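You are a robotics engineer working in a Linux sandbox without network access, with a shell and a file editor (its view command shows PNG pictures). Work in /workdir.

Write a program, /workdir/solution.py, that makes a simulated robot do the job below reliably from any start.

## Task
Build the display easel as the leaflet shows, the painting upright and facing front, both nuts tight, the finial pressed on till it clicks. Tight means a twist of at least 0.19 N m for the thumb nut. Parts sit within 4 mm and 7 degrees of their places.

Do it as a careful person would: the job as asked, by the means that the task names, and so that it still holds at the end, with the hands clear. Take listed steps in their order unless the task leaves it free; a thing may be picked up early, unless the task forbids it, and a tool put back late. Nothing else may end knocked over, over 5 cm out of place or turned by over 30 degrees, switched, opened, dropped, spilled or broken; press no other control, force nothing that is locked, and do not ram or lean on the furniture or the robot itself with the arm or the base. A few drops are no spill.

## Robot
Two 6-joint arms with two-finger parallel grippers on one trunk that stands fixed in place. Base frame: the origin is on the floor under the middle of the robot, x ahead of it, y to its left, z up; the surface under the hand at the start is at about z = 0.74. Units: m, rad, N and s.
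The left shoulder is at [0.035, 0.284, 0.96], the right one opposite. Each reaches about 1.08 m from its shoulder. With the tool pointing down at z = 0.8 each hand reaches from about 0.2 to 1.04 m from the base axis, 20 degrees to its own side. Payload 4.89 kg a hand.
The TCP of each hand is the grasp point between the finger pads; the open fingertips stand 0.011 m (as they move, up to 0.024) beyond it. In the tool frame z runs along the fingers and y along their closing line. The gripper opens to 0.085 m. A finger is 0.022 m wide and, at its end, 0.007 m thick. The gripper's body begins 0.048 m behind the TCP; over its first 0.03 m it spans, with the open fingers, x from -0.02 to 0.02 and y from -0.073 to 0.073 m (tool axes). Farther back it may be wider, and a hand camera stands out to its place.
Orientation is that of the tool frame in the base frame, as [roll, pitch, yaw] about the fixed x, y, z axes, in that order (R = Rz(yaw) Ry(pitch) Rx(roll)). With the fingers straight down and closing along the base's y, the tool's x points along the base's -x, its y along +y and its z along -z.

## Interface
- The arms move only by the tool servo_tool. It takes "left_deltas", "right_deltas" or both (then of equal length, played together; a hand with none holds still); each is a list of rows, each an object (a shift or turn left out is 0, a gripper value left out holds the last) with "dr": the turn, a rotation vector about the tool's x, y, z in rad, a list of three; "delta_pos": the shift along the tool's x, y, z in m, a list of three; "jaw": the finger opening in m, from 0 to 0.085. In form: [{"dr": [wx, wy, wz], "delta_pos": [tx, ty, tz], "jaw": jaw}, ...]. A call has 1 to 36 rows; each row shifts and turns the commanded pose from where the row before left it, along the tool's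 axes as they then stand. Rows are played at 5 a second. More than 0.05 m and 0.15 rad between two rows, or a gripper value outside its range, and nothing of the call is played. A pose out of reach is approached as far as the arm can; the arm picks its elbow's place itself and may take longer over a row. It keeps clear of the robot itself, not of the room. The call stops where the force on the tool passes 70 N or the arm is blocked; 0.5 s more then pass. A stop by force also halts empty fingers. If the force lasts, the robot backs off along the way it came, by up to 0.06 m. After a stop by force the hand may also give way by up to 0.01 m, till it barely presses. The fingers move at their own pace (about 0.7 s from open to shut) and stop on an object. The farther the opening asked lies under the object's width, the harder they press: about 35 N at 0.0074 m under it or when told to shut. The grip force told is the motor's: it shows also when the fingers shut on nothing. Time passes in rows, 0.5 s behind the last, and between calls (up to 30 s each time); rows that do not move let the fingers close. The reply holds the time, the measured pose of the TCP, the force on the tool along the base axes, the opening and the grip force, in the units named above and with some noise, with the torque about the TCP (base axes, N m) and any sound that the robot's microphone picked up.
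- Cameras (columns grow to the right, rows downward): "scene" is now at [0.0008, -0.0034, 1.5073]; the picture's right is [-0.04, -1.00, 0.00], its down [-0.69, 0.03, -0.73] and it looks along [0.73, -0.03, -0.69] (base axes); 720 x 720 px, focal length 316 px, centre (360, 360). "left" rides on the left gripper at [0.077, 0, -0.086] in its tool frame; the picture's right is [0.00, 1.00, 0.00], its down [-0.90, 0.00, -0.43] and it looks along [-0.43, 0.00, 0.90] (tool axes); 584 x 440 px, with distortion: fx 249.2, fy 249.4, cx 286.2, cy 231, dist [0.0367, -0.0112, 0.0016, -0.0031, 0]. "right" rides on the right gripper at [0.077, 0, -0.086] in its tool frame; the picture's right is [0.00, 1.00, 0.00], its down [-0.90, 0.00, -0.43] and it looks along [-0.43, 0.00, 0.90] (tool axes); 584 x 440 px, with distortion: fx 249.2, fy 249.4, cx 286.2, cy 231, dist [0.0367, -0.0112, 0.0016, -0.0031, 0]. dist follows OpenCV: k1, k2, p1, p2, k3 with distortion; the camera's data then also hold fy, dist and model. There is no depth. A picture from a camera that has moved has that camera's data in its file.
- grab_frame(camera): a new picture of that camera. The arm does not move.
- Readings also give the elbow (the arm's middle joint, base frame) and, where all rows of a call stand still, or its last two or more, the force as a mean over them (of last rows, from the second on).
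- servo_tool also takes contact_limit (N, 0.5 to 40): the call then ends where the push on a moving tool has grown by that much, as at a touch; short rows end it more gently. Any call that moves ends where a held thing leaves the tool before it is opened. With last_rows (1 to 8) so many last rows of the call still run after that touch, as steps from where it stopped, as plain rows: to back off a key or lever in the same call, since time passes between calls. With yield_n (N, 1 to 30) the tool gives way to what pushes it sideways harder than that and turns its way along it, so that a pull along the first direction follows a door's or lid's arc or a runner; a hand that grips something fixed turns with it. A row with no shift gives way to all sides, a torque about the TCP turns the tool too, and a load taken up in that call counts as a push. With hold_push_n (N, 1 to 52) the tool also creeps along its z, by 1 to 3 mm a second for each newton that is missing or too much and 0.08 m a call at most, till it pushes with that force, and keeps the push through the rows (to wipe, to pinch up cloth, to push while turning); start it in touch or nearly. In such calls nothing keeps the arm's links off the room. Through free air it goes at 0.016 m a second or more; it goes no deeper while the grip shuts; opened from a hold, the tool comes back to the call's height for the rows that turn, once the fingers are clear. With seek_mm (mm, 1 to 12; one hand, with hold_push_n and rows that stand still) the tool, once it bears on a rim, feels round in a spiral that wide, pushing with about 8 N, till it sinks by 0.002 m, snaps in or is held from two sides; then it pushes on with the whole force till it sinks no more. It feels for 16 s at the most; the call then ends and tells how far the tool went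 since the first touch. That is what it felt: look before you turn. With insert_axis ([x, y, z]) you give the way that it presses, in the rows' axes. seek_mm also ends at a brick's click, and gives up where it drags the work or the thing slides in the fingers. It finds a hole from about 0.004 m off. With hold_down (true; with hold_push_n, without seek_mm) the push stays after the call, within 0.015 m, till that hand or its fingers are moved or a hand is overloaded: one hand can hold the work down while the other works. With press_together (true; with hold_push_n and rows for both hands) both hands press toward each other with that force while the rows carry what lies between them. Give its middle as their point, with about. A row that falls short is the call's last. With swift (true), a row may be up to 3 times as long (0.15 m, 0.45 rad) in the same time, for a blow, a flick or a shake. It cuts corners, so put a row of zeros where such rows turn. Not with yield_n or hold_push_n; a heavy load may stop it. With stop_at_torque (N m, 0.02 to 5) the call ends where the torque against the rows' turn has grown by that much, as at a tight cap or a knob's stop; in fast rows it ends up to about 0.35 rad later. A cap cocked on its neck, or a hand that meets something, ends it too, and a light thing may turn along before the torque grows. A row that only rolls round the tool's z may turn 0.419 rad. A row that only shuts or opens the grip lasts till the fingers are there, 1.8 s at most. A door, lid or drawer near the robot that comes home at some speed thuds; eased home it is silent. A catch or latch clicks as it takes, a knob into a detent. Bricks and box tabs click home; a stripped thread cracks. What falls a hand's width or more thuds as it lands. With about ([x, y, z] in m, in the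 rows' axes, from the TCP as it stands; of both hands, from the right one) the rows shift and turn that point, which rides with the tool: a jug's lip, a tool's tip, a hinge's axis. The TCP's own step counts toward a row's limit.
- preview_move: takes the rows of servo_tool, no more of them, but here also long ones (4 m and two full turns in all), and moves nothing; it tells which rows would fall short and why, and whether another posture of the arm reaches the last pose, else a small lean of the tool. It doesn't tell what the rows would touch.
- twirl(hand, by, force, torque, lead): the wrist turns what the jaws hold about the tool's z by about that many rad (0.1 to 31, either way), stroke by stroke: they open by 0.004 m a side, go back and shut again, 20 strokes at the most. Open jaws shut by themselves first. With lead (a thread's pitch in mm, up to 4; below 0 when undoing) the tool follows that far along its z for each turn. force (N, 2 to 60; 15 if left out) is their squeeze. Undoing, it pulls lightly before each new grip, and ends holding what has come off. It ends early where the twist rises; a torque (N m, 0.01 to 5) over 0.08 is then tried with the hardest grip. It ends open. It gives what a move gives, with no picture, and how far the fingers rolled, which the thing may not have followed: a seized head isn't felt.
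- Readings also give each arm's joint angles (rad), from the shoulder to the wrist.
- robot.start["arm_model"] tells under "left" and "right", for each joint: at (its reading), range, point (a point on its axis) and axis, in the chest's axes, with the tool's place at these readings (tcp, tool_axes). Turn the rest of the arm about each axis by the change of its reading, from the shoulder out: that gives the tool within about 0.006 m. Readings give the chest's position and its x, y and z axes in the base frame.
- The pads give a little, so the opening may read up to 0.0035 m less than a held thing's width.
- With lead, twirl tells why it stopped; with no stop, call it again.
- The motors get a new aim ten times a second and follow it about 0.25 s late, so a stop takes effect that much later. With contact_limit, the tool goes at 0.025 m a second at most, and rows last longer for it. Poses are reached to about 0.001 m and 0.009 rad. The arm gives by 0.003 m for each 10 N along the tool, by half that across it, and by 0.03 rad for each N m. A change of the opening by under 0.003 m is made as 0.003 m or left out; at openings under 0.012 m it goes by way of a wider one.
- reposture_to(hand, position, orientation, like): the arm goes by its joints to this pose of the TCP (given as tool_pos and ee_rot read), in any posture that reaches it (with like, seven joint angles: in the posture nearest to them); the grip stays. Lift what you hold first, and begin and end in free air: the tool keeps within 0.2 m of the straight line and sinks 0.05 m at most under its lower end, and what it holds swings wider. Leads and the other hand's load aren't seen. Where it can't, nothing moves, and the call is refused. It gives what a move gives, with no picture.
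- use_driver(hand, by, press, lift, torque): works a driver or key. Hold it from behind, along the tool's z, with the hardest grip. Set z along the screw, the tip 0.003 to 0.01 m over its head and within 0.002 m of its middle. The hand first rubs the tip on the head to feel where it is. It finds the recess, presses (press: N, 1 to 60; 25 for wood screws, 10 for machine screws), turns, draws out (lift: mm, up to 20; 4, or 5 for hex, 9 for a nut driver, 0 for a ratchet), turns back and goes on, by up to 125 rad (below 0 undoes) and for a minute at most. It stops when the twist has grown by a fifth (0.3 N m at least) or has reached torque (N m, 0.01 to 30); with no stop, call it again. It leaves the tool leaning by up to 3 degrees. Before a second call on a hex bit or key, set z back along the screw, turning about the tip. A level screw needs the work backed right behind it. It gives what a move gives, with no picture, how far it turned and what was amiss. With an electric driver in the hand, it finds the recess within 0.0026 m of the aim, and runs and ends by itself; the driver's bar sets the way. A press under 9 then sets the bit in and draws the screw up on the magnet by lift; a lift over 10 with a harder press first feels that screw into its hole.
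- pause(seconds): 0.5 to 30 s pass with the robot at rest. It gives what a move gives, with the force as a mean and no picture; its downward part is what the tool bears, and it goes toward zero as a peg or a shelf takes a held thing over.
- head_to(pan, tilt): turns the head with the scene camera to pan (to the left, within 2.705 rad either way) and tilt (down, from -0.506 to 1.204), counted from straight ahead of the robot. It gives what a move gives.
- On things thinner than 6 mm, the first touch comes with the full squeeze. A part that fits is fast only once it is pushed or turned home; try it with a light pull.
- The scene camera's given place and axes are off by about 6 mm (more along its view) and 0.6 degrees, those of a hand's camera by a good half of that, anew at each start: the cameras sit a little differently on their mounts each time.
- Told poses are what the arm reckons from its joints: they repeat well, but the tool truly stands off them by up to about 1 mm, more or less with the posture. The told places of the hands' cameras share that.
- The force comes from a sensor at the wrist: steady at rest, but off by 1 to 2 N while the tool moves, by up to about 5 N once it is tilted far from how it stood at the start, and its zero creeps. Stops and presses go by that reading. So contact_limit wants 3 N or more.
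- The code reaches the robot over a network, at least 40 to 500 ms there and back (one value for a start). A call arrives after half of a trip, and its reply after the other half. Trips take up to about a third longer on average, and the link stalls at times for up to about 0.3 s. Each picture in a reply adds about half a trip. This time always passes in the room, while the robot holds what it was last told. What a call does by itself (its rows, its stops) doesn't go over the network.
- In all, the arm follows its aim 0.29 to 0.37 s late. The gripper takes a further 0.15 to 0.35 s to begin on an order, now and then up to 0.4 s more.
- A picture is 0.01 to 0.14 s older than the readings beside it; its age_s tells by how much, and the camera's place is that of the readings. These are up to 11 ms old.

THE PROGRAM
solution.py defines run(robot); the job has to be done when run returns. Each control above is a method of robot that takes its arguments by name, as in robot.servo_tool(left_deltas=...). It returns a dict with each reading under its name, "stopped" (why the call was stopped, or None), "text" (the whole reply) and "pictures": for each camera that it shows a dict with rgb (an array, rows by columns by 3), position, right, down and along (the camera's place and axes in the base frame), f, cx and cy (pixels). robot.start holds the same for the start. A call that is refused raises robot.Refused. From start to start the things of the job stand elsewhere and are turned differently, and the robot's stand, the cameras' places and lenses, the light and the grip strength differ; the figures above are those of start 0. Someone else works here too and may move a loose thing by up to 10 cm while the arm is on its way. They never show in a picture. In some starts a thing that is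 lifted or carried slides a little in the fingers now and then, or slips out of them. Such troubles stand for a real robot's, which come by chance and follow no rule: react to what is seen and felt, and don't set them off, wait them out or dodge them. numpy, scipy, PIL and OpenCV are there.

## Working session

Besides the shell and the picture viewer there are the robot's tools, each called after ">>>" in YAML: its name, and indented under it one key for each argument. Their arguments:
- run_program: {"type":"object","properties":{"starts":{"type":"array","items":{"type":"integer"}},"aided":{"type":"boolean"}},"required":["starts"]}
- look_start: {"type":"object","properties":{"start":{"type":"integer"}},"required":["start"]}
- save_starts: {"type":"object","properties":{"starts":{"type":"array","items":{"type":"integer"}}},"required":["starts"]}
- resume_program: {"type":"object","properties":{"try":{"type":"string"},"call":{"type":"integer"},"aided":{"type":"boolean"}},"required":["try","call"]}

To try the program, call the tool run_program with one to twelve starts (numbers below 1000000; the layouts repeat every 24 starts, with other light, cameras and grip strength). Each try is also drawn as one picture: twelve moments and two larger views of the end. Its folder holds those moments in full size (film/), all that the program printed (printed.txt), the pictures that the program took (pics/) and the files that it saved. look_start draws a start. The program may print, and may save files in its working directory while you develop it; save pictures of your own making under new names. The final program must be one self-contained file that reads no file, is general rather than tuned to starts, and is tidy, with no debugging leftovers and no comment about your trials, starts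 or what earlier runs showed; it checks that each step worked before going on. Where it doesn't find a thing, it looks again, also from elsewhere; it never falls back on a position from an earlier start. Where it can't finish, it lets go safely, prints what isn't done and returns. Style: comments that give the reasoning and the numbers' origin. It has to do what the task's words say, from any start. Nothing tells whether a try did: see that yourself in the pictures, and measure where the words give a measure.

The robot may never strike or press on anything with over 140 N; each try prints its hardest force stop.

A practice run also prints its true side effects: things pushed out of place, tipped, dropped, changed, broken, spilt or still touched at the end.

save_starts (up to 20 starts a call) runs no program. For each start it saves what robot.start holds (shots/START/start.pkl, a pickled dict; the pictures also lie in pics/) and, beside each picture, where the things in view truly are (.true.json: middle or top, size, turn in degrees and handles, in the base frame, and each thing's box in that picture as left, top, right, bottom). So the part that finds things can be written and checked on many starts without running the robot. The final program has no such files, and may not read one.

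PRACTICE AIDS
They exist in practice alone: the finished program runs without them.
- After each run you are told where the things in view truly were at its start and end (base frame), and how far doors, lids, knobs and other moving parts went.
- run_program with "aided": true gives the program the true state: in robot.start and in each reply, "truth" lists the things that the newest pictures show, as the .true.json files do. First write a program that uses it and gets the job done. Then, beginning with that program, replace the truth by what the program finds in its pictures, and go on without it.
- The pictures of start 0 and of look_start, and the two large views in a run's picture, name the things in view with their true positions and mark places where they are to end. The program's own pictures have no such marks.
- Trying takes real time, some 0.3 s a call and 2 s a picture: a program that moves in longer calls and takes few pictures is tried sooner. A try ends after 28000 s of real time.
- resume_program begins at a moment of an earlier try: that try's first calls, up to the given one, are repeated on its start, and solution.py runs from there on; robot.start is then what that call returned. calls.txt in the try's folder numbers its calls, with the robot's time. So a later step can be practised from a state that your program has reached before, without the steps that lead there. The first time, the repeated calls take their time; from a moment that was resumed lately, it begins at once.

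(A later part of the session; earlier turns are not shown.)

```bash
cd /workdir; cat src/a_geometry.py src/b_parts.py
```

```text
"""Builds the display easel with two arms.

The base is first slid to where both hands reach it, facing the robot. In the leaflet's order, each
part is then looked at, picked up and held just off its seat, where both hand cameras measure it
against the easel; it is put in, and the result is checked before the next step. A part that has been
moved or has slipped is searched for and fetched again. All measuring is done by fitting the parts'
edges to the pictures.

Lengths are in mm and angles in degrees, except where the robot's interface is spoken to.
A pose is a 4 x 4 matrix; in the robot's base frame unless another frame is named.
"""
import itertools
from dataclasses import dataclass

import cv2
import numpy as np
from numpy.linalg import inv, norm
from scipy.spatial.transform import Rotation


class Trouble(Exception):
    """A step did not go as planned; it may be tried again."""


class Astray(Trouble):
    """A part has left the fingers, or is not where it was last seen."""

    def __init__(self, part):
        super().__init__(f'the {part.kind} is not where it should be')
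        self.part = part


# ------------------------------------------------------------------------------------------------
# Poses and boxes
# ------------------------------------------------------------------------------------------------

def frame(axes=None, origin=(0, 0, 0)):
    pose = np.eye(4)
    if axes is not None:
        pose[:3, :3] = axes
    pose[:3, 3] = origin
    return pose


def shift(x=0, y=0, z=0):
    return frame(origin=(x, y, z))


def _turn(i, j, angle):
    pose = np.eye(4)
    pose[i, i] = pose[j, j] = np.cos(np.radians(angle))
    pose[j, i] = np.sin(np.radians(angle))
    pose[i, j] = -pose[j, i]
    return pose


def rx(angle):
    return _turn(1, 2, angle)


def ry(angle):
    return _turn(2, 0, angle)


def rz(angle):
    return _turn(0, 1, angle)


def twist(six):
    """The pose for a shift (first three) and a rotation vector (last three)."""
    return frame(Rotation.from_rotvec(six[3:], degrees=True).as_matrix(), six[:3])


def difference(start, end):
    """Shift and rotation vector that lead from one pose to another, in the first one's axes."""
    step = inv(start) @ end
    return np.r_[step[:3, 3], Rotation.from_matrix(step[:3, :3]).as_rotvec(degrees=True)]


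def apply(pose, points):
    return np.asarray(points, float) @ pose[:3, :3].T + pose[:3, 3]


def unit(vectors):
    return vectors / np.maximum(norm(vectors, axis=-1, keepdims=True), 1e-9)


def heading(vector):
    return np.degrees(np.arctan2(vector[1], vector[0]))


CORNERS = np.array(list(itertools.product((-1, 1), repeat=3)))


class Boxes:
    """A set of boxes, each given by the pose of its middle and its half sizes."""

    def __init__(self, poses=(), halves=()):
        self.poses = np.reshape(poses, (-1, 4, 4))
        self.halves = np.reshape(halves, (-1, 3))

    def __add__(self, other):
        return Boxes(np.r_[self.poses, other.poses], np.r_[self.halves, other.halves])

    def moved(self, pose):
        return Boxes(pose @ self.poses, self.halves)

    def corners(self):
        return (np.einsum('nij,nkj->nki', self.poses[:, :3, :3], CORNERS * self.halves[:, None])
                + self.poses[:, None, :3, 3])

    def gap(self, other, far=60):
        """The least distance between two sets, by separating axes; below 0 where they overlap."""
        mine, theirs = self.corners(), other.corners()
        apart = np.maximum(mine.min(1)[:, None] - theirs.max(1), theirs.min(1) - mine.max(1)[:, None])
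        i, j = np.nonzero(apart.max(2) < far)
        if not len(i):
            return far
        a, b = self.poses[i, :3, :3].transpose(0, 2, 1), other.poses[j, :3, :3].transpose(0, 2, 1)
        axes = unit(np.concatenate([a, b, np.cross(a[:, :, None], b[:, None]).reshape(-1, 9, 3)], 1))
        between = self.poses[i, :3, 3] - other.poses[j, :3, 3]
        gaps = (np.abs(axes @ between[..., None])
                - np.abs(axes @ a.transpose(0, 2, 1)) @ self.halves[i, :, None]
                - np.abs(axes @ b.transpose(0, 2, 1)) @ other.halves[j, :, None])[..., 0]
        gaps[norm(axes, axis=2) < 0.5] = -np.inf
        return min(far, gaps.max(1).min())

    def hide(self, eye, points, grow=0.0):
        """Which points are hidden from the eye. The last 2 mm of a sight line do not count, so
        that a part is not hidden by what it rests on."""
        rays = points - eye
        rays = rays - 2 * unit(rays)
        hidden = np.zeros(len(points), bool)
        lengths = norm(rays, axis=1)
        for pose, half in zip(self.poses, self.halves + grow):
            to_box = pose[:3, 3] - eye
            close = np.flatnonzero(rays @ to_box > lengths * np.sqrt(max(to_box @ to_box - half @ half, 0)))
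            start, way = -to_box @ pose[:3, :3], rays[close] @ pose[:3, :3] + 1e-9
            near, far = (-half - start) / way, (half - start) / way
            enter, leave = np.minimum(near, far).max(1), np.maximum(near, far).min(1)
            hidden[close] |= (enter < leave) & (enter < 1) & (enter > 0)
        return hidden


# ------------------------------------------------------------------------------------------------
# Shapes
# ------------------------------------------------------------------------------------------------

def along(length):
    """Where an edge is sampled, as fractions of its length. Short edges are sampled more densely,
    as holes and ends tell the most."""
    count = int(np.ceil(1.4 * np.sqrt(length)))
    return (np.arange(count) + 1) / (count + 1)


class Block:
    """A cuboid, from a range for each axis (one number r stands for -r to r). With a taper, its
    top face is set in by that much on all sides."""

    def __init__(self, x, y, z, pose=np.eye(4), taper=0):
        low, high = np.array([(-r, r) if np.isscalar(r) else r for r in (x, y, z)], float).T
        self.pose, self.half, self.taper = pose @ shift(*(low + high) / 2), (high - low) / 2, taper
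        self.box = Boxes(self.pose, self.half)

    def _half_at(self, height):
        return self.half - self.taper * (height / self.half[2] + 1) / 2 * [1, 1, 0]

    def contains(self, points):
        points = apply(inv(self.pose), points)
        return (np.abs(points) < self._half_at(points[..., 2:])).all(-1)

    def edges(self):
        corners = apply(self.pose, CORNERS * self._half_at(CORNERS[:, 2:] * self.half[2]))
        for a, b in itertools.combinations(range(8), 2):
            if np.abs(CORNERS[a] - CORNERS[b]).sum() == 2:
                start, end = corners[[a, b]]
                for fraction in along(norm(end - start)):
                    yield start + fraction * (end - start), unit(end - start)

    def hull(self):
        return [point for point, _ in self.edges()]

    def outline(self, eye):
        return ()


class Round:
    """A body of revolution about its own z, from a list of (height, radius). A smooth one has
    edges only at its ends."""

    def __init__(self, profile, pose=np.eye(4), smooth=False):
        self.profile, self.pose, self.smooth = np.array(profile, float), pose, smooth
        heights, radius = self.profile[:, 0], self.profile[:, 1].max()
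        self.box = Block(radius, radius, (heights[0], heights[-1]), pose).box

    def contains(self, points):
        x, y, z = np.moveaxis(apply(inv(self.pose), points), -1, 0)
        return np.hypot(x, y) < np.interp(z, *self.profile.T, left=0, right=0)

    def edges(self):
        return self._rings(self.profile[[0, -1]] if self.smooth else self.profile)

    def hull(self):
        return [point for point, _ in self._rings(self.profile)]

    def _rings(self, profile):
        for height, radius in profile:
            for angle in np.linspace(0, 360, int(7 * np.sqrt(radius)), endpoint=False):
                point = self.pose @ rz(angle) @ shift(radius, 0, height)
                yield point[:3, 3], point[:3, 1]

    def outline(self, eye):
        """Points where the sight line grazes the curved surface."""
        eye = apply(inv(self.pose), eye)
        heights, radii = self.profile.T
        slopes = np.diff(radii) / np.diff(heights)
        cosines = (radii[:-1] + slopes * (eye[2] - heights[:-1])) / max(norm(eye[:2]), 1e-6)
        angles = np.degrees(np.arccos(np.clip(cosines, -1, 1)))
        for side, k in itertools.product((-1, 1), range(len(angles))):
            turned = self.pose @ rz(heading(eye) + side * angles[k])
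            start, end = apply(turned, [(radii[k], 0, heights[k]), (radii[k + 1], 0, heights[k + 1])])
            for fraction in along(norm(end - start)) if abs(cosines[k]) < 1 else ():
                yield start + fraction * (end - start), unit(end - start)
            # From one cone to the next, the outline runs along the rim between them.
            for angle in np.arange(angles[k - 1] + 5, angles[k], 10) if k else ():
                point = self.pose @ rz(heading(eye) + side * angle) @ shift(radii[k], 0, heights[k])
                yield point[:3, 3], point[:3, 1]


class Shape:
    """Solids less holes, with sample points on the edges that a camera can see."""

    def __init__(self, solids, holes=()):
        self.solids, self.holes = solids, holes
        self.boxes = sum((solid.box for solid in solids), Boxes())
        corners = self.boxes.corners().reshape(-1, 3)
        self.middle = (corners.min(0) + corners.max(0)) / 2
        self.radius = norm(corners - self.middle, axis=1).max()
        samples = np.array([sample for body in (*solids, *holes) for sample in body.edges()])
        # Of twelve probes round a true edge, neither none, nor half, nor all lie in the solid.
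        share = self._probe(samples).sum(1)
        self.samples = samples[(share > 0) & (share != 6) & (share < 12)]
        self.hull = np.concatenate([solid.hull() for solid in solids])
        scattered = np.random.default_rng(0).uniform(corners.min(0), corners.max(0), (400, 3))
        self.inside = scattered[self.contains(scattered[:, None] + CORNERS).all(1)]

    def contains(self, points):
        inside = np.any([solid.contains(points) for solid in self.solids], 0)
        for hole in self.holes:
            inside &= ~hole.contains(points)
        return inside

    def _probe(self, samples):
        points, ways = samples[:, 0], samples[:, 1]
        first = unit(np.cross(ways, np.eye(3)[np.abs(ways).argmin(1)]))
        angles = np.radians(np.arange(15, 360, 30))[:, None]
        ring = np.cos(angles) * first[:, None] + np.sin(angles) * np.cross(ways, first)[:, None]
        return self.contains(points[:, None] + 0.2 * ring)

    def seen_from(self, eye):
        """Points and directions of the edges that the shape itself does not hide from the eye."""
        outline = [sample for solid in self.solids for sample in solid.outline(eye)]
        samples = np.r_[self.samples, np.reshape(outline, (-1, 2, 3))]
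        steps = np.geomspace(0.8, 80, 16)[:, None]
        sight = samples[:, :1] + steps * unit(eye - samples[:, :1])
        return samples[~self.contains(sight).any(1)].transpose(1, 0, 2)


# ------------------------------------------------------------------------------------------------
# The kit. Sizes were measured in close views of the parts. A part's own axes are those of the
# easel it ends up in: x to the right, y to the back, z up.
# ------------------------------------------------------------------------------------------------

TABLE = 740          # height of the table's top, as the task gives it
POST_X = 85          # the outer sockets lie this far from the middle one
POST_Y = 25          # and all three this far behind the middle of the base
SOCKET_FLOOR = 8
BASE_TOP = 32
PEG_HOLE = 52        # heights on an upright, from its foot
SHOULDER = 197.6
STUD_TIP = 220
MAST_TOP = 229       # heights on the mast
PIN_TIP = 238
FINIAL_TOP = 28
PEG_HEAD = 53        # from a peg's shoulder to its outer end
LEAN = 10            # of the ledge's floor, and so of the painting

SHAPES = {
    'base': Shape([Block(120, 75, (0, BASE_TOP))],
                  [hole for x in (-POST_X, 0, POST_X) for hole in (
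                      Block(10.2, 7.2, (SOCKET_FLOOR, BASE_TOP - 1.5), shift(x, POST_Y)),
                      Block(10.2, 7.2, (BASE_TOP - 1.5, BASE_TOP), shift(x, POST_Y), taper=-1.5))]),
    'upright': Shape([Block(10, 7, (0, SHOULDER)), Round([(SHOULDER, 3), (STUD_TIP, 3)])],
                     [Round([(-7, 4), (7, 4)], shift(z=PEG_HOLE) @ rx(90))]),
    'mast': Shape([Block(10, 7, (0, MAST_TOP - 4)), Block(10, 7, (MAST_TOP - 4, MAST_TOP), taper=3),
                   Round([(MAST_TOP, 3.5), (PIN_TIP, 3.5)])]),
    'peg': Shape([Round([(-PEG_HEAD, 7), (-52, 7.8), (-40, 7.8), (-39, 7)], rx(-90)),
                  Round([(-39, 5.5), (0, 5.5)], rx(-90)),
                  Round([(0, 3.7), (16.5, 3.7), (17.5, 2.7)], rx(-90))]),
    'ledge': Shape([Block(21, (-7.5, 16), (0, 20)), Block(110, (-16, -7.5), (0, 20)),
                    Block(110, (-36.5, -16), (0, 6)), Block(110, 10.4, (-6, 0), shift(0, -26.2, 9.8) @ rx(-LEAN)),
                    Block(110, (-43, -36.5), (0, 22))], [Block(10.4, 7.4, (0, 20))]),
    'clamp': Shape([Block(21, 16, (8.5, 24)), Block(21, (9, 16), (0, 8.5)), Block(26, (-36, -16), (8.5, 24)),
                    Block(26, (-36, -28.5), (0, 8.5))], [Block(10.4, 7.4, (8.5, 24))]),
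    'rail': Shape([Block(105, 15, (0, 12))],
                  [Block(10.6, 7.6, (0, 12))] + [Round([(0, 3.5), (12, 3.5)], shift(x)) for x in (-POST_X, POST_X)]),
    'nut': Shape([Round([(0, 7.5), (3, 7.5)]), Round([(3, 12.8), (14, 12.8)])], [Round([(0, 3), (14, 3)])]),
    'finial': Shape([Round([(0, 10), (10.5, 10)]),
                     Round([(10.5, 10), (14, 11.9), (18, 12.5), (22, 11.9), (25.5, 10), (FINIAL_TOP, 7.4)],
                           smooth=True)]),
    'painting': Shape([Block(75.5, 8, (0, 101.3))]),
    # Not of the kit: the painting's holder, the pegs' rest and the leaflet.
    'holder': Shape([Block(50, 30, (0, 6)), Block(50, (-18, -10), (6, 23.5)), Block(50, (10, 18), (6, 23.5))]),
    'rest': Shape([Block(45, 16, (0, 6))] + [Block((6, 9), 16, (6, 11), shift(x) @ rz(angle))
                                             for x in (-24, 24) for angle in (0, 180)]),
    'leaflet': Shape([Block(210, (0, 3), (0, 290), rx(-24)), Block(150, (20, 190), (0, 30))]),
    'leaflet edge': Shape([Block(210, 15, (0, 10))]),
}
STANDS = {'peg': 'rest', 'painting': 'holder'}
POST_KINDS, ROUND_KINDS = ('upright', 'mast'), ('nut', 'finial')


class Part:
    def __init__(self, kind, pose):
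        self.kind, self.shape, self.pose = kind, SHAPES[kind], pose

    @property
    def boxes(self):
        return self.shape.boxes.moved(self.pose)

    @property
    def middle(self):
        return apply(self.pose, self.shape.middle)


def boxes_of(parts):
    return sum((part.boxes for part in parts), Boxes())
```

```bash
cd /workdir; cat src/c_arm.py src/d_vision.py src/e_find.py
```

```text
# ------------------------------------------------------------------------------------------------
# The arms' geometry. Lengths and joint ranges are those of robot.start['arm_model']; the right
# arm is the mirror image of the left one.
# ------------------------------------------------------------------------------------------------

SHOULDER_AXIS = shift(60, 420, 960)
UPPER_ARM, FOREARM, WRIST_SIDE, WRIST_FORE, WRIST_TO_TCP = 425, 392, 134, 100, 242
JOINT_LOW = np.array([-170, -95, 2, -66, 0, -175])      # the fifth joint is kept to one side
JOINT_HIGH = np.array([170, 112, 164, 273, 170, 175])
FLANGE = frame([[-1, 0, 0], [0, 0, -1], [0, -1, 0]])
MIRROR = {'left': np.eye(4), 'right': np.diag([1., -1, 1, 1])}
FULL_OPEN = 85
PAD_HALF = 11


def pointing(yaw=0, tilt=0):
    """Tool axes with the fingers down, then tilted forward and turned to the left."""
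    return rz(yaw) @ ry(180 - tilt)


def arm_frames(side, joints):
    """Frames at the shoulder, the elbow, the three wrist joints and the TCP."""
    q0, q1, q2, q3, q4, q5 = joints
    shoulder = SHOULDER_AXIS @ rz(-q0) @ ry(q1)
    elbow = shoulder @ shift(z=UPPER_ARM) @ ry(q2)
    first = elbow @ shift(z=FOREARM) @ ry(-q3)
    second = first @ shift(y=-WRIST_SIDE)
    third = second @ shift(WRIST_FORE) @ rx(q4)
    tcp = third @ ry(q5) @ FLANGE @ shift(z=WRIST_TO_TCP)
    return MIRROR[side] @ np.array([shoulder, elbow, first, second, third, tcp]) @ MIRROR[side]


def solve_joints(side, pose):
    """The joint angles (elbow up) for a pose of the TCP, or None where it is out of reach."""
    wrist = inv(SHOULDER_AXIS) @ MIRROR[side] @ pose @ MIRROR[side] @ shift(z=-WRIST_TO_TCP)
    radius = norm(wrist[:2, 3])
    if radius < 2 * WRIST_SIDE:
        return None
    q0 = -heading(wrist[:, 3]) - np.degrees(np.arcsin(WRIST_SIDE / radius))
    wrist = rz(q0) @ wrist
    q4 = np.degrees(np.arccos(np.clip(-wrist[1, 2], -1, 1)))
    pitch = np.degrees(np.arctan2(-wrist[0, 2], -wrist[2, 2]))
    x, _, z = wrist[:3, 3] - apply(ry(pitch), (WRIST_FORE, 0, 0))
    cosine = (x * x + z * z - UPPER_ARM ** 2 - FOREARM ** 2) / (2 * UPPER_ARM * FOREARM)
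    if abs(cosine) > 1:
        return None
    q2 = np.degrees(np.arccos(cosine))
    q1 = heading((z, x)) - heading((UPPER_ARM + FOREARM * cosine, FOREARM * np.sqrt(1 - cosine ** 2)))
    roll = (ry(pitch) @ rx(q4)).T @ wrist @ FLANGE.T
    return np.array([q0, q1, q2, q1 + q2 - pitch, q4, heading(roll[0, [0, 2]])])


def joint_margin(joints):
    """How far the arm is from a joint's end, from being stretched out and from a straight wrist."""
    if joints is None:
        return -np.inf
    return min((joints - JOINT_LOW).min(), (JOINT_HIGH - joints).min(), joints[2] - 10, joints[4] - 12)


def fingertip(opening):
    """How far the fingertips stand beyond the TCP: they swing on links 57.5 mm long."""
    return np.sqrt(57.5 ** 2 - (opening / 2 - 5.7) ** 2) - 33


# The two edges at the end of the shut fingers, when these are tilted forward.
LOWER_EDGE, UPPER_EDGE = shift(PAD_HALF, 0, fingertip(0)), shift(-PAD_HALF, 0, fingertip(0))


def finger_boxes(opening):
    """Pads, their carriers, and the links behind them, in the tool's frame."""
    inner, tip = opening / 2, fingertip(opening)
    sizes = [(PAD_HALF, (inner, inner + 7.5), (tip - 38, tip)),
             (8, (inner + 7.5, inner + 13), (tip - 50, tip - 5)),
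             (13.5, (inner, inner + 30), (tip - 58, tip - 36)),
             (13.5, (20, 58 + opening / 6), (-92, tip - 50)),
             (19.5, (min(inner, 17) - 3, inner + 8), (-75, tip - 48))]
    return sum((Block(*size, rz(angle)).box for size in sizes for angle in (0, 180)), Boxes())


# Palm, round body (as an octagon), the plug on its back, the camera and the camera's stalk.
HAND_BODY = sum((block.box for block in [
    Block(30, 38, (-90, -52)), Block(39, 16, (-320, -80)), Block(16, 39, (-320, -80)),
    Block(39, 16, (-320, -80), rz(45)), Block(16, 39, (-320, -80), rz(45)),
    Block((-55, -30), 20, (-120, -60)), Block(18, 18, (-36, 0), shift(77, 0, -86) @ ry(-25.5)),
    Block((35, 80), 12, (-128, -102))]), Boxes())


def link_boxes(side, joints):
    """Upper arm, forearm and wrist housings."""
    shoulder, elbow, first, second = arm_frames(side, joints)[:4]
    inward = (-200, 0) if side == 'left' else (0, 200)
    across = (-180, 60) if side == 'left' else (-60, 180)
    return (Block(60, inward, (0, UPPER_ARM + 60), shoulder).box + Block(50, 50, (0, FOREARM), elbow).box
            + Block(45, across, 45, first).box + Block((-60, WRIST_FORE + 45), 45, 45, second).box)


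# ------------------------------------------------------------------------------------------------
# Measuring: parts' edges are fitted to pictures
# ------------------------------------------------------------------------------------------------

class View:
    """A picture, the pose of its camera, and the robot's own boxes that may hide things in it."""

    def __init__(self, camera, picture, mount, robot_boxes):
        self.camera, self.robot_boxes = camera, robot_boxes
        axes = Rotation.from_matrix(np.column_stack([picture[k] for k in ('right', 'down', 'along')]))
        self.pose = frame(axes.as_matrix(), 1000 * np.asarray(picture['position'])) @ mount
        self.focal = np.array([picture['f'], picture.get('fy', picture['f'])])
        self.centre = np.array([picture['cx'], picture['cy']])
        self.lens = picture.get('dist', np.zeros(5))
        self.rgb = cv2.GaussianBlur(np.asarray(picture['rgb'], np.float32), (0, 0), 0.6)
        self.size = np.array(self.rgb.shape[1::-1])

    @property
    def eye(self):
        return self.pose[:3, 3]

    def project(self, points):
        """Pixel places; points outside the lens's field are sent far off the picture."""
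        local = apply(inv(self.pose), points)
        x, y = np.moveaxis(local[..., :2] / np.maximum(local[..., 2:], 1e-3), -1, 0)
        k1, k2, p1, p2, k3 = self.lens
        r2 = np.minimum(x * x + y * y, 3.0)
        scale = 1 + r2 * (k1 + r2 * (k2 + r2 * k3))
        bent = np.stack([x * scale + 2 * p1 * x * y + p2 * (r2 + 2 * x * x),
                         y * scale + 2 * p2 * x * y + p1 * (r2 + 2 * y * y)], -1)
        return np.where(r2[..., None] < 3.0, bent * self.focal + self.centre, -1000)

    def covers(self, pixels, border=3):
        return ((pixels > border) & (pixels < self.size - 1 - border)).all(-1)

    def sample(self, pixels, image=None):
        pixels = np.asarray(pixels, np.float32)
        return cv2.remap(self.rgb if image is None else image, pixels[..., 0], pixels[..., 1],
                         cv2.INTER_LINEAR, borderMode=cv2.BORDER_REPLICATE)

    def edges_of(self, part, others):
        """Points and directions of those edges of the part that this picture should show."""
        points, ways = part.shape.seen_from(apply(inv(part.pose), self.eye))
        points, ways = apply(part.pose, points), ways @ part.pose[:3, :3].T
        keep = self.covers(self.project(points))
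        points, ways = points[keep], ways[keep]
        near = boxes_of(other for other in others if other is not part)
        keep = ~(self.robot_boxes.hide(self.eye, points, grow=1.5) | near.hide(self.eye, points))
        keep &= norm(np.cross(ways, unit(points - self.eye)), axis=1) > 0.2     # not seen end on
        return points[keep], ways[keep]

    def clarity(self, part, others):
        """The share of a part's edges that the picture shows, weighted to be in full at 300 mm."""
        return len(self.edges_of(part, others)[0]) / len(part.shape.samples) * 300 / norm(self.eye - part.middle)

    def filled(self, part):
        """The share of a part's place that shows wood, brass or red, and not the blue table."""
        points = apply(part.pose, part.shape.inside)
        pixels = self.project(points)
        seen = self.covers(pixels) & ~self.robot_boxes.hide(self.eye, points, grow=1.5)
        red, _, blue = self.sample(pixels[None])[0, seen].T
        return (red > 1.1 * blue).mean() if seen.any() else 0

    def edges_near(self, pixels, normals, reach):
        """The strongest colour steps along each normal: their offsets in pixels and their weights."""
        offsets = np.arange(-reach - 1.5, reach + 1.6, 0.5)
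        sideways = np.stack([normals[:, 1], -normals[:, 0]], 1)
        line = pixels[:, None] + offsets[:, None] * normals[:, None]
        colour = np.mean([self.sample(line + s * sideways[:, None]) for s in (-1.2, 0, 1.2)], 0)
        step = norm(colour[:, 2:] - colour[:, :-2], axis=2)
        before, here, after = step[:, :-2], step[:, 1:-1], step[:, 2:]
        strength = np.where((here > before) & (here >= after), here, 0) / np.sqrt(4 * colour[:, 2:-2].mean(2) + 40)
        places = offsets[2:-2] + 0.25 * (after - before) / np.maximum(2 * here - before - after, 1e-6)
        best = np.argsort(-strength, 1)[:, :5]
        strength = np.take_along_axis(strength, best, 1)
        # Grain and wood figure give steps of about 0.2, true edges of 1 and more.
        return np.take_along_axis(places, best, 1), strength ** 2 / (strength ** 2 + 0.6 ** 2)


class Freedom:
    """How far some parts or views may be off together: standard deviations of a shift along, and
    a turn about, the axes of a frame. Without a frame, each item moves in its own axes."""

    def __init__(self, items, spread, axes=None):
        self.items, self.spread, self.axes = list(items), np.array(spread, float), axes
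        self.used = np.zeros(6)     # the correction made so far, in standard deviations

    def effect(self, item, points, pulls):
        """Pixels by which each edge point moves across its edge, per standard deviation."""
        axes = item.pose if self.axes is None else self.axes
        turning = np.radians(np.cross(points - axes[:3, 3], pulls))
        return np.c_[pulls @ axes[:3, :3], turning @ axes[:3, :3]] * self.spread

    def narrow(self, factor):
        self.spread, self.used = self.spread / factor, self.used * factor

    def move(self, amount):
        self.used += amount
        for item in self.items:
            axes = item.pose if self.axes is None else self.axes
            item.pose = axes @ twist(amount * self.spread) @ inv(axes) @ item.pose


def lying(part, reach=4.0, propped=False):
    """The freedom of a loose part on the table. Pegs and the painting can tip a little on their
    stands, and a part that has fallen may be propped up on another by a finger's width."""
    height, tip, roll = (0.3, 0.7, 0) if part.kind in STANDS else (0, 0, 0)
    if propped:
        height, tip, roll = 1.5 * reach, *[min(12, 150 * reach / part.shape.radius)] * 2
    return Freedom([part], (reach, reach, height, tip, roll, reach), shift(*part.middle) @ rz(heading(part.pose[:, 0])))


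class Fit:
    """Moves parts and views, within their freedoms, until the parts' edges lie on the pictures'.

    A random search over each freedom finds the right edges; least squares then settles on them.
    """

    PIXEL_NOISE = 0.7       # generous, since neighbouring samples of an edge err alike

    def __init__(self, views, parts, freedoms, others=(), search=True):
        self.views, self.parts, self.freedoms = views, parts, freedoms
        self.others = [*parts, *(other for other in others if other not in parts)]
        self.random = np.random.default_rng(0)
        for reach in (20, 8) if search else (5,):
            self._gather(reach)
            step = np.zeros(6 * len(freedoms))
            for index in range(len(freedoms)) if search else ():
                self._search(step, slice(6 * index, 6 * index + 6), reach)
            self._settle(step, (1.5, 1.0) if search else (3.0, 2.0, 1.5, 1.0))
        self._gather(3)
        self._settle(np.zeros(6 * len(freedoms)), (1.0, 0.8, 0.8))

    def _gather(self, reach):
        found = [[np.zeros((0, columns)) for columns in (6 * len(self.freedoms), 3, 5, 5)]]
        self.owners = []
        for view, part in itertools.product(self.views, self.parts):
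            points, ways = view.edges_of(part, self.others)
            if not len(points):
                continue
            pixels = view.project(points)
            normals = unit(view.project(points + 0.1 * ways) - pixels) @ [[0, 1], [-1, 0]]
            pulls = np.stack([((view.project(points + 0.1 * axis) - pixels) * normals).sum(1) * 10
                              for axis in np.eye(3)], 1)
            effects = np.hstack([freedom.effect(part, points, pulls) if part in freedom.items
                                 else -freedom.effect(view, points, pulls) if view in freedom.items
                                 else np.zeros((len(points), 6)) for freedom in self.freedoms])
            found.append([effects, pulls, *view.edges_near(pixels, normals, reach)])
            self.owners += [part] * len(points)
        self.effects, self.pulls, self.places, self.weights = map(np.vstack, zip(*found))
        self.used = np.concatenate([freedom.used for freedom in self.freedoms])

    def _search(self, step, columns, reach):
        rows = np.flatnonzero(np.abs(self.effects[:, columns]).sum(1))
        rows = rows[::1 + len(rows) // 500]
        if not len(rows):
            return
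        effects = self.effects[rows, columns]
        places = self.places[rows] - (self.effects[rows] @ step)[:, None]
        grid = np.arange(-reach, reach + 0.1, 0.25)
        best, scatter = np.zeros(6), np.eye(6) * (1.0 if reach > 10 else 0.3)
        for blur in (3.0, 2.0, 1.5, 1.0, 1.0) if reach > 10 else (1.5, 1.0, 1.0):
            table = (self.weights[rows, None] * np.exp(-0.5 * ((grid[:, None] - places[:, None]) / blur) ** 2)).max(2)
            tries = np.r_[[best], self.random.multivariate_normal(best, scatter, 800)]
            cells = np.clip(np.rint((tries @ effects.T + reach) * 4), 0, len(grid) - 1).astype(int)
            scores = table[np.arange(len(rows)), cells].sum(1) / max(len(rows), 60)
            scores -= 0.004 * ((self.used[columns] + tries) ** 2).sum(1)
            leaders = tries[np.argsort(-scores)[:25]]
            best, scatter = leaders[0], np.cov(leaders.T) + 1e-4 * np.eye(6)
        step[columns] = best

    def _settle(self, step, blurs):
        rows = np.arange(len(self.places))
        for blur in np.repeat(blurs, 2):
            misses = self.places - (self.effects @ step)[:, None]
            support = self.weights * np.exp(-0.5 * (misses / blur) ** 2)
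            chosen = support.argmax(1) if len(rows) else rows
            self.support = support[rows, chosen]
            weighted = self.effects.T * self.support / self.PIXEL_NOISE ** 2
            step = np.linalg.solve(weighted @ self.effects + np.eye(len(step)),
                                   weighted @ self.places[rows, chosen] - self.used)
        for freedom, amount in zip(self.freedoms, step.reshape(-1, 6)):
            freedom.move(amount)

    def agreement(self, part):
        """From 0 to 1: how well the pictures bear out the edges of the part that they should show.
        The worst of the part's three axes counts, or a bar slid along itself would pass."""
        mine = np.array([owner is part for owner in self.owners], bool)
        support, shares = self.support[mine], (unit(self.pulls[mine]) @ part.pose[:3, :3]) ** 2
        overall = support.sum() / max(len(support), 15)
        return ((support @ shares + 3 * overall) / (shares.sum(0) + 3)).min()


# ------------------------------------------------------------------------------------------------
# Finding: pictures are laid onto the table's plane and searched for the parts' footprints
# ------------------------------------------------------------------------------------------------

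CELL = 3.0
GRID_X, GRID_Y = np.meshgrid(np.arange(480, 1330, CELL), np.arange(-800, 801, CELL), indexing='ij')

# The ways a thing can lie on the table, the handiest first, and how it lies on its stand.
FLAT = [np.eye(4)]
POST_RESTS = [rx(-90), rx(-90) @ rz(90)]
FOUR_SIDES = [rx(angle) for angle in (0, 90, -90, 180)]
RESTS = {'upright': POST_RESTS, 'mast': POST_RESTS, 'peg': [rx(-3.3)], 'ledge': FOUR_SIDES, 'clamp': FOUR_SIDES,
         'rail': FOUR_SIDES[:2], 'nut': [rx(angle) for angle in (0, 90, 180)],
         'finial': [rx(angle) for angle in (0, 79, 135, 180)]}
ON_STAND = {'peg': shift(z=3), 'painting': shift(z=6)}
COLOURS = {'peg': 'red', 'finial': 'red', 'painting': 'pale', 'leaflet edge': 'pale'}     # from above


def resting(kind, rest, x, y, yaw):
    """The pose of a thing that lies with its middle over (x, y)."""
    shape = SHAPES[kind]
    turned = rz(yaw) @ frame(rest[:3, :3]) @ shift(*-shape.middle)
    return shift(x, y, TABLE + rest[2, 3] - apply(turned, shape.hull)[:, 2].min()) @ turned


class TableMap:
    """What several pictures show of the table, as seen from straight above."""

    def __init__(self, views, tall=()):
        self.views, self.tall, self.blends = views, boxes_of(tall), {}
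        self.colours = {view: self._colours(view) for view in views}
        self.bare = np.zeros(GRID_X.shape, bool)        # some picture shows the bare table there
        for view in views:
            pixels, weight = self._lay(view, TABLE)
            self.bare |= (weight > 0) & (self._colour_at(view, pixels)[..., 0] < 0.2)
        wide = cv2.erode(self.bare.astype(np.uint8), np.ones((9, 9), np.uint8))
        self.on_table = cv2.fillConvexPoly(np.zeros_like(wide), cv2.convexHull(cv2.findNonZero(wide)), 1) > 0

    def _colours(self, view):
        """Warm, red and pale, each from 0 to 255, against the table's own colour in this picture."""
        red, green, blue = np.moveaxis(np.log(view.rgb + 10), -1, 0)
        warmth, light = red - blue, np.minimum(red, blue)
        pixels = view.project(np.stack([GRID_X, GRID_Y, np.full_like(GRID_X, TABLE)], -1)[40:190:4, 80:-80:4])
        column, row = pixels[view.covers(pixels)].astype(int).T
        table_warmth = np.percentile(warmth[row, column], 25)
        table = warmth[row, column] < table_warmth + 0.1
        table_light = np.percentile(light[row, column][table], 80)
        shares = np.stack([(warmth - table_warmth - 0.15) / 0.25, (red - green - 0.65) / 0.3,
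                           (light - table_light - 0.15) / 0.3], -1)
        return (255 * np.clip(shares, 0, 1)).astype(np.uint8)

    def _colour_at(self, view, pixels):
        return view.sample(pixels, self.colours[view]) / np.float32(255)

    def _edges_at(self, view, pixels):
        return edge_field(view.sample(pixels, np.log(view.rgb + 10)))

    def _lay(self, view, height):
        """Where a level plane's cells lie in a picture, and their weights: near views count for more."""
        points = np.stack([GRID_X, GRID_Y, np.full_like(GRID_X, height)], -1)
        pixels = view.project(points)
        seen = view.covers(pixels)
        seen[seen] = ~(view.robot_boxes + self.tall).hide(view.eye, points[seen], grow=3)
        return pixels, seen * (norm(points - view.eye, axis=2) / 300) ** -3

    def _blend(self, feature, height):
        """The mean over all pictures of what they show on a level plane, one for each 8 mm."""
        height = 8 * round(height / 8)
        if (feature.__name__, height) not in self.blends:
            total, weights = 0, 1e-6
            for view in self.views:
                pixels, weight = self._lay(view, height)
                total, weights = total + feature(view, pixels) * weight[..., None], weights + weight[..., None]
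            self.blends[feature.__name__, height] = (total / weights).astype(np.float32)
        return self.blends[feature.__name__, height]

    def by_colour(self, model, known):
        """The part's colour has to fill its footprint, but not a band round it. Blur makes things
        look about 2 mm larger on each side."""
        height = model.middle[2] + 3 if model.kind in ('peg', *ROUND_KINDS) else model.boxes.corners()[..., 2].max()
        warm, red, pale = np.moveaxis(self._blend(self._colour_at, height), -1, 0)
        layer = {'warm': warm * (1 - red), 'red': red, 'pale': pale}[COLOURS.get(model.kind, 'warm')]
        free = ~covered([part for part in known if part.kind != STANDS.get(model.kind)], margin=4)
        distance = footprint_distance(model)
        inner, band = distance <= 2, (distance > 3) & (distance < 9)
        template = coarse((inner / inner.sum() - band / band.sum()) * CELL ** 2)
        # Squaring damps the side faces, which only some of the pictures show.
        return self._matches(model, (free * layer ** 2)[..., None], lambda yaw: turned(template, yaw), free)

    def by_outline(self, model, known):
        """For what has fallen on the base, where colour does not tell: the edges of the part's top
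        fall on the same cells in all pictures."""
        height = model.boxes.corners()[..., 2].max()
        base = [part for part in known if part.kind == 'base']
        free = ~covered(known, margin=4) | covered(base, margin=-6)
        field = self._blend(self._edges_at, height)
        footprint = coarse(footprint_distance(model) == 0)

        def template(yaw):
            outline = edge_field(turned(footprint, yaw))
            return outline / norm(outline, axis=2).sum()

        return self._matches(model, free[..., None] * field, template, covered(base, margin=model.shape.radius / 2))

    def _matches(self, model, layers, template, allowed):
        """Scores and poses at which a template fits some layers, best first."""
        spins = model.kind in ROUND_KINDS and abs(model.pose[2, 2]) > 0.9
        yaws = np.arange(0, 1 if spins else 360, 5 if model.shape.radius > 65 else 10)
        layers = cv2.split(layers.astype(np.float32))
        scores = np.zeros((len(yaws), *GRID_X.shape), np.float32)
        for plane, yaw in zip(scores, yaws):
            for layer, kernel in zip(layers, cv2.split(template(yaw))):
                plane += cv2.filter2D(layer, -1, kernel) * (allowed & self.on_table)
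        while True:
            turn, row, column = np.unravel_index(scores.argmax(), scores.shape)
            x, y, score = GRID_X[row, column], GRID_Y[row, column], scores[turn, row, column]
            if score < 0.2:
                return
            yield score, shift(x, y) @ rz(yaws[turn]) @ model.pose
            near = np.hypot(GRID_X - x, GRID_Y - y) < 20 + model.shape.radius / 2
            for alike in np.flatnonzero(np.abs((yaws - yaws[turn] + 180) % 360 - 180) < 50):
                scores[alike, near] = 0

    def best_views(self, part, known):
        return sorted(self.views, key=lambda view: -view.clarity(part, known))[:3]

    def agreement(self, part, known, reach=1.0, propped=False):
        """Settles a part on the views that show it best. Little of it seen, or only from afar,
        could be anything, and counts for less."""
        views = self.best_views(part, known)
        fit = Fit(views, [part], [lying(part, reach, propped)], known)
        return fit.agreement(part) * min(1, 2 * sum(view.clarity(part, known) for view in views))

    def possible(self, part, known):
        """Whether a part rests on something without sinking into it, and is red where it should be."""
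        points = apply(part.pose, part.shape.inside)
        inside = [other.shape.contains(apply(inv(other.pose), points)) for other in known]
        sunk = np.any([points[:, 2] < TABLE, *inside], 0)
        afloat = min(part.boxes.corners()[..., 2].min() - TABLE, part.boxes.gap(boxes_of(known))) > 4
        view = self.best_views(part, known)[0]
        red = self._colour_at(view, view.project(points)[None])[..., 1].mean()
        return (sunk.mean() < 0.1 and (part.kind in STANDS or not afloat)
                and (red > 0.4) == (COLOURS.get(part.kind) == 'red'))

    def find(self, kind, known, fallen=False):
        """The most likely thing of a kind besides the known ones, or None. One that may have fallen
        is looked for on all its sides, and also propped up or on the base."""
        rests = RESTS.get(kind, FLAT)
        ways = [(self.by_colour, ON_STAND.get(kind, rests[0]), False)]
        if fallen:
            ways += [(method, shift(z=height) @ rest, propped) for rest in rests for method, height, propped in (
                (self.by_colour, 0, False), (self.by_colour, 7, True),
                (self.by_outline, BASE_TOP, False), (self.by_outline, BASE_TOP / 2, True))]
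        best, best_merit = None, 0
        for method, rest, propped in ways:
            for score, pose in itertools.islice(method(Part(kind, resting(kind, rest, 0, 0, 0)), known), 16):
                if score + 1.6 < best_merit:
                    break
                part = Part(kind, pose)
                for reach in (10, 3) if kind == 'base' else (4, 2)[:1 + propped]:      # its thick sides mislead
                    merit = score + 2 * self.agreement(part, known, reach, propped) - 0.2 * propped
                if merit > best_merit and self.possible(part, known):
                    best, best_merit = part, merit
        return best

    def find_leaflet(self, known):
        """The leaflet leans back from the long bright strip that its lower edge makes."""
        for _, pose in self.by_colour(Part('leaflet edge', shift(z=TABLE)), known):
            if pose[0, 1] > 0.7:        # it faces the robot
                return Part('leaflet', pose @ shift(y=-15))
        return None


def footprint_distance(model):
    """The distance from a part's footprint, in a square round it, mm by mm."""
    count = int(CELL) * (2 * int(model.shape.radius / CELL) + 9)
    places = np.moveaxis(np.mgrid[:count, :count], 0, -1) - (count - 1) / 2
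    heights = model.boxes.corners()[..., 2]
    outside = np.ones((count, count), np.uint8)
    for z, solid in itertools.product(np.linspace(heights.min(), heights.max(), 7)[1:-1], model.shape.solids):
        outside[solid.contains(apply(inv(model.pose), np.insert(places, 2, z, -1)))] = 0
    return cv2.distanceTransform(outside, cv2.DIST_L2, 3)


def coarse(image):
    return cv2.resize(image.astype(np.float32), None, fx=1 / CELL, fy=1 / CELL, interpolation=cv2.INTER_AREA)


def turned(image, yaw):
    middle = (len(image) - 1) / 2
    return cv2.warpAffine(image, cv2.getRotationMatrix2D((middle, middle), float(yaw), 1), image.shape)


def edge_field(image):
    """Edges as vectors of length 0 to 1. Their angles are doubled, so that it does not matter which side is lighter."""
    down, across = np.gradient(np.atleast_3d(image), axis=(0, 1))
    field = np.stack([down ** 2 - across ** 2, 2 * down * across], -1).mean(2)
    return field / (norm(field, axis=2, keepdims=True) + 0.05 ** 2)


def covered(parts, margin=0):
    """The cells of the grid that lie under some parts."""
    mask = np.zeros(GRID_X.shape, np.uint8)
    for part in parts:
        for corners in Boxes(part.boxes.poses, part.boxes.halves + margin).corners():
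            cells = (corners[:, 1::-1] - (GRID_Y[0, 0], GRID_X[0, 0])) / CELL
            cv2.fillConvexPoly(mask, cv2.convexHull(np.rint(cells).astype(np.int32)), 1)
    return mask > 0
```

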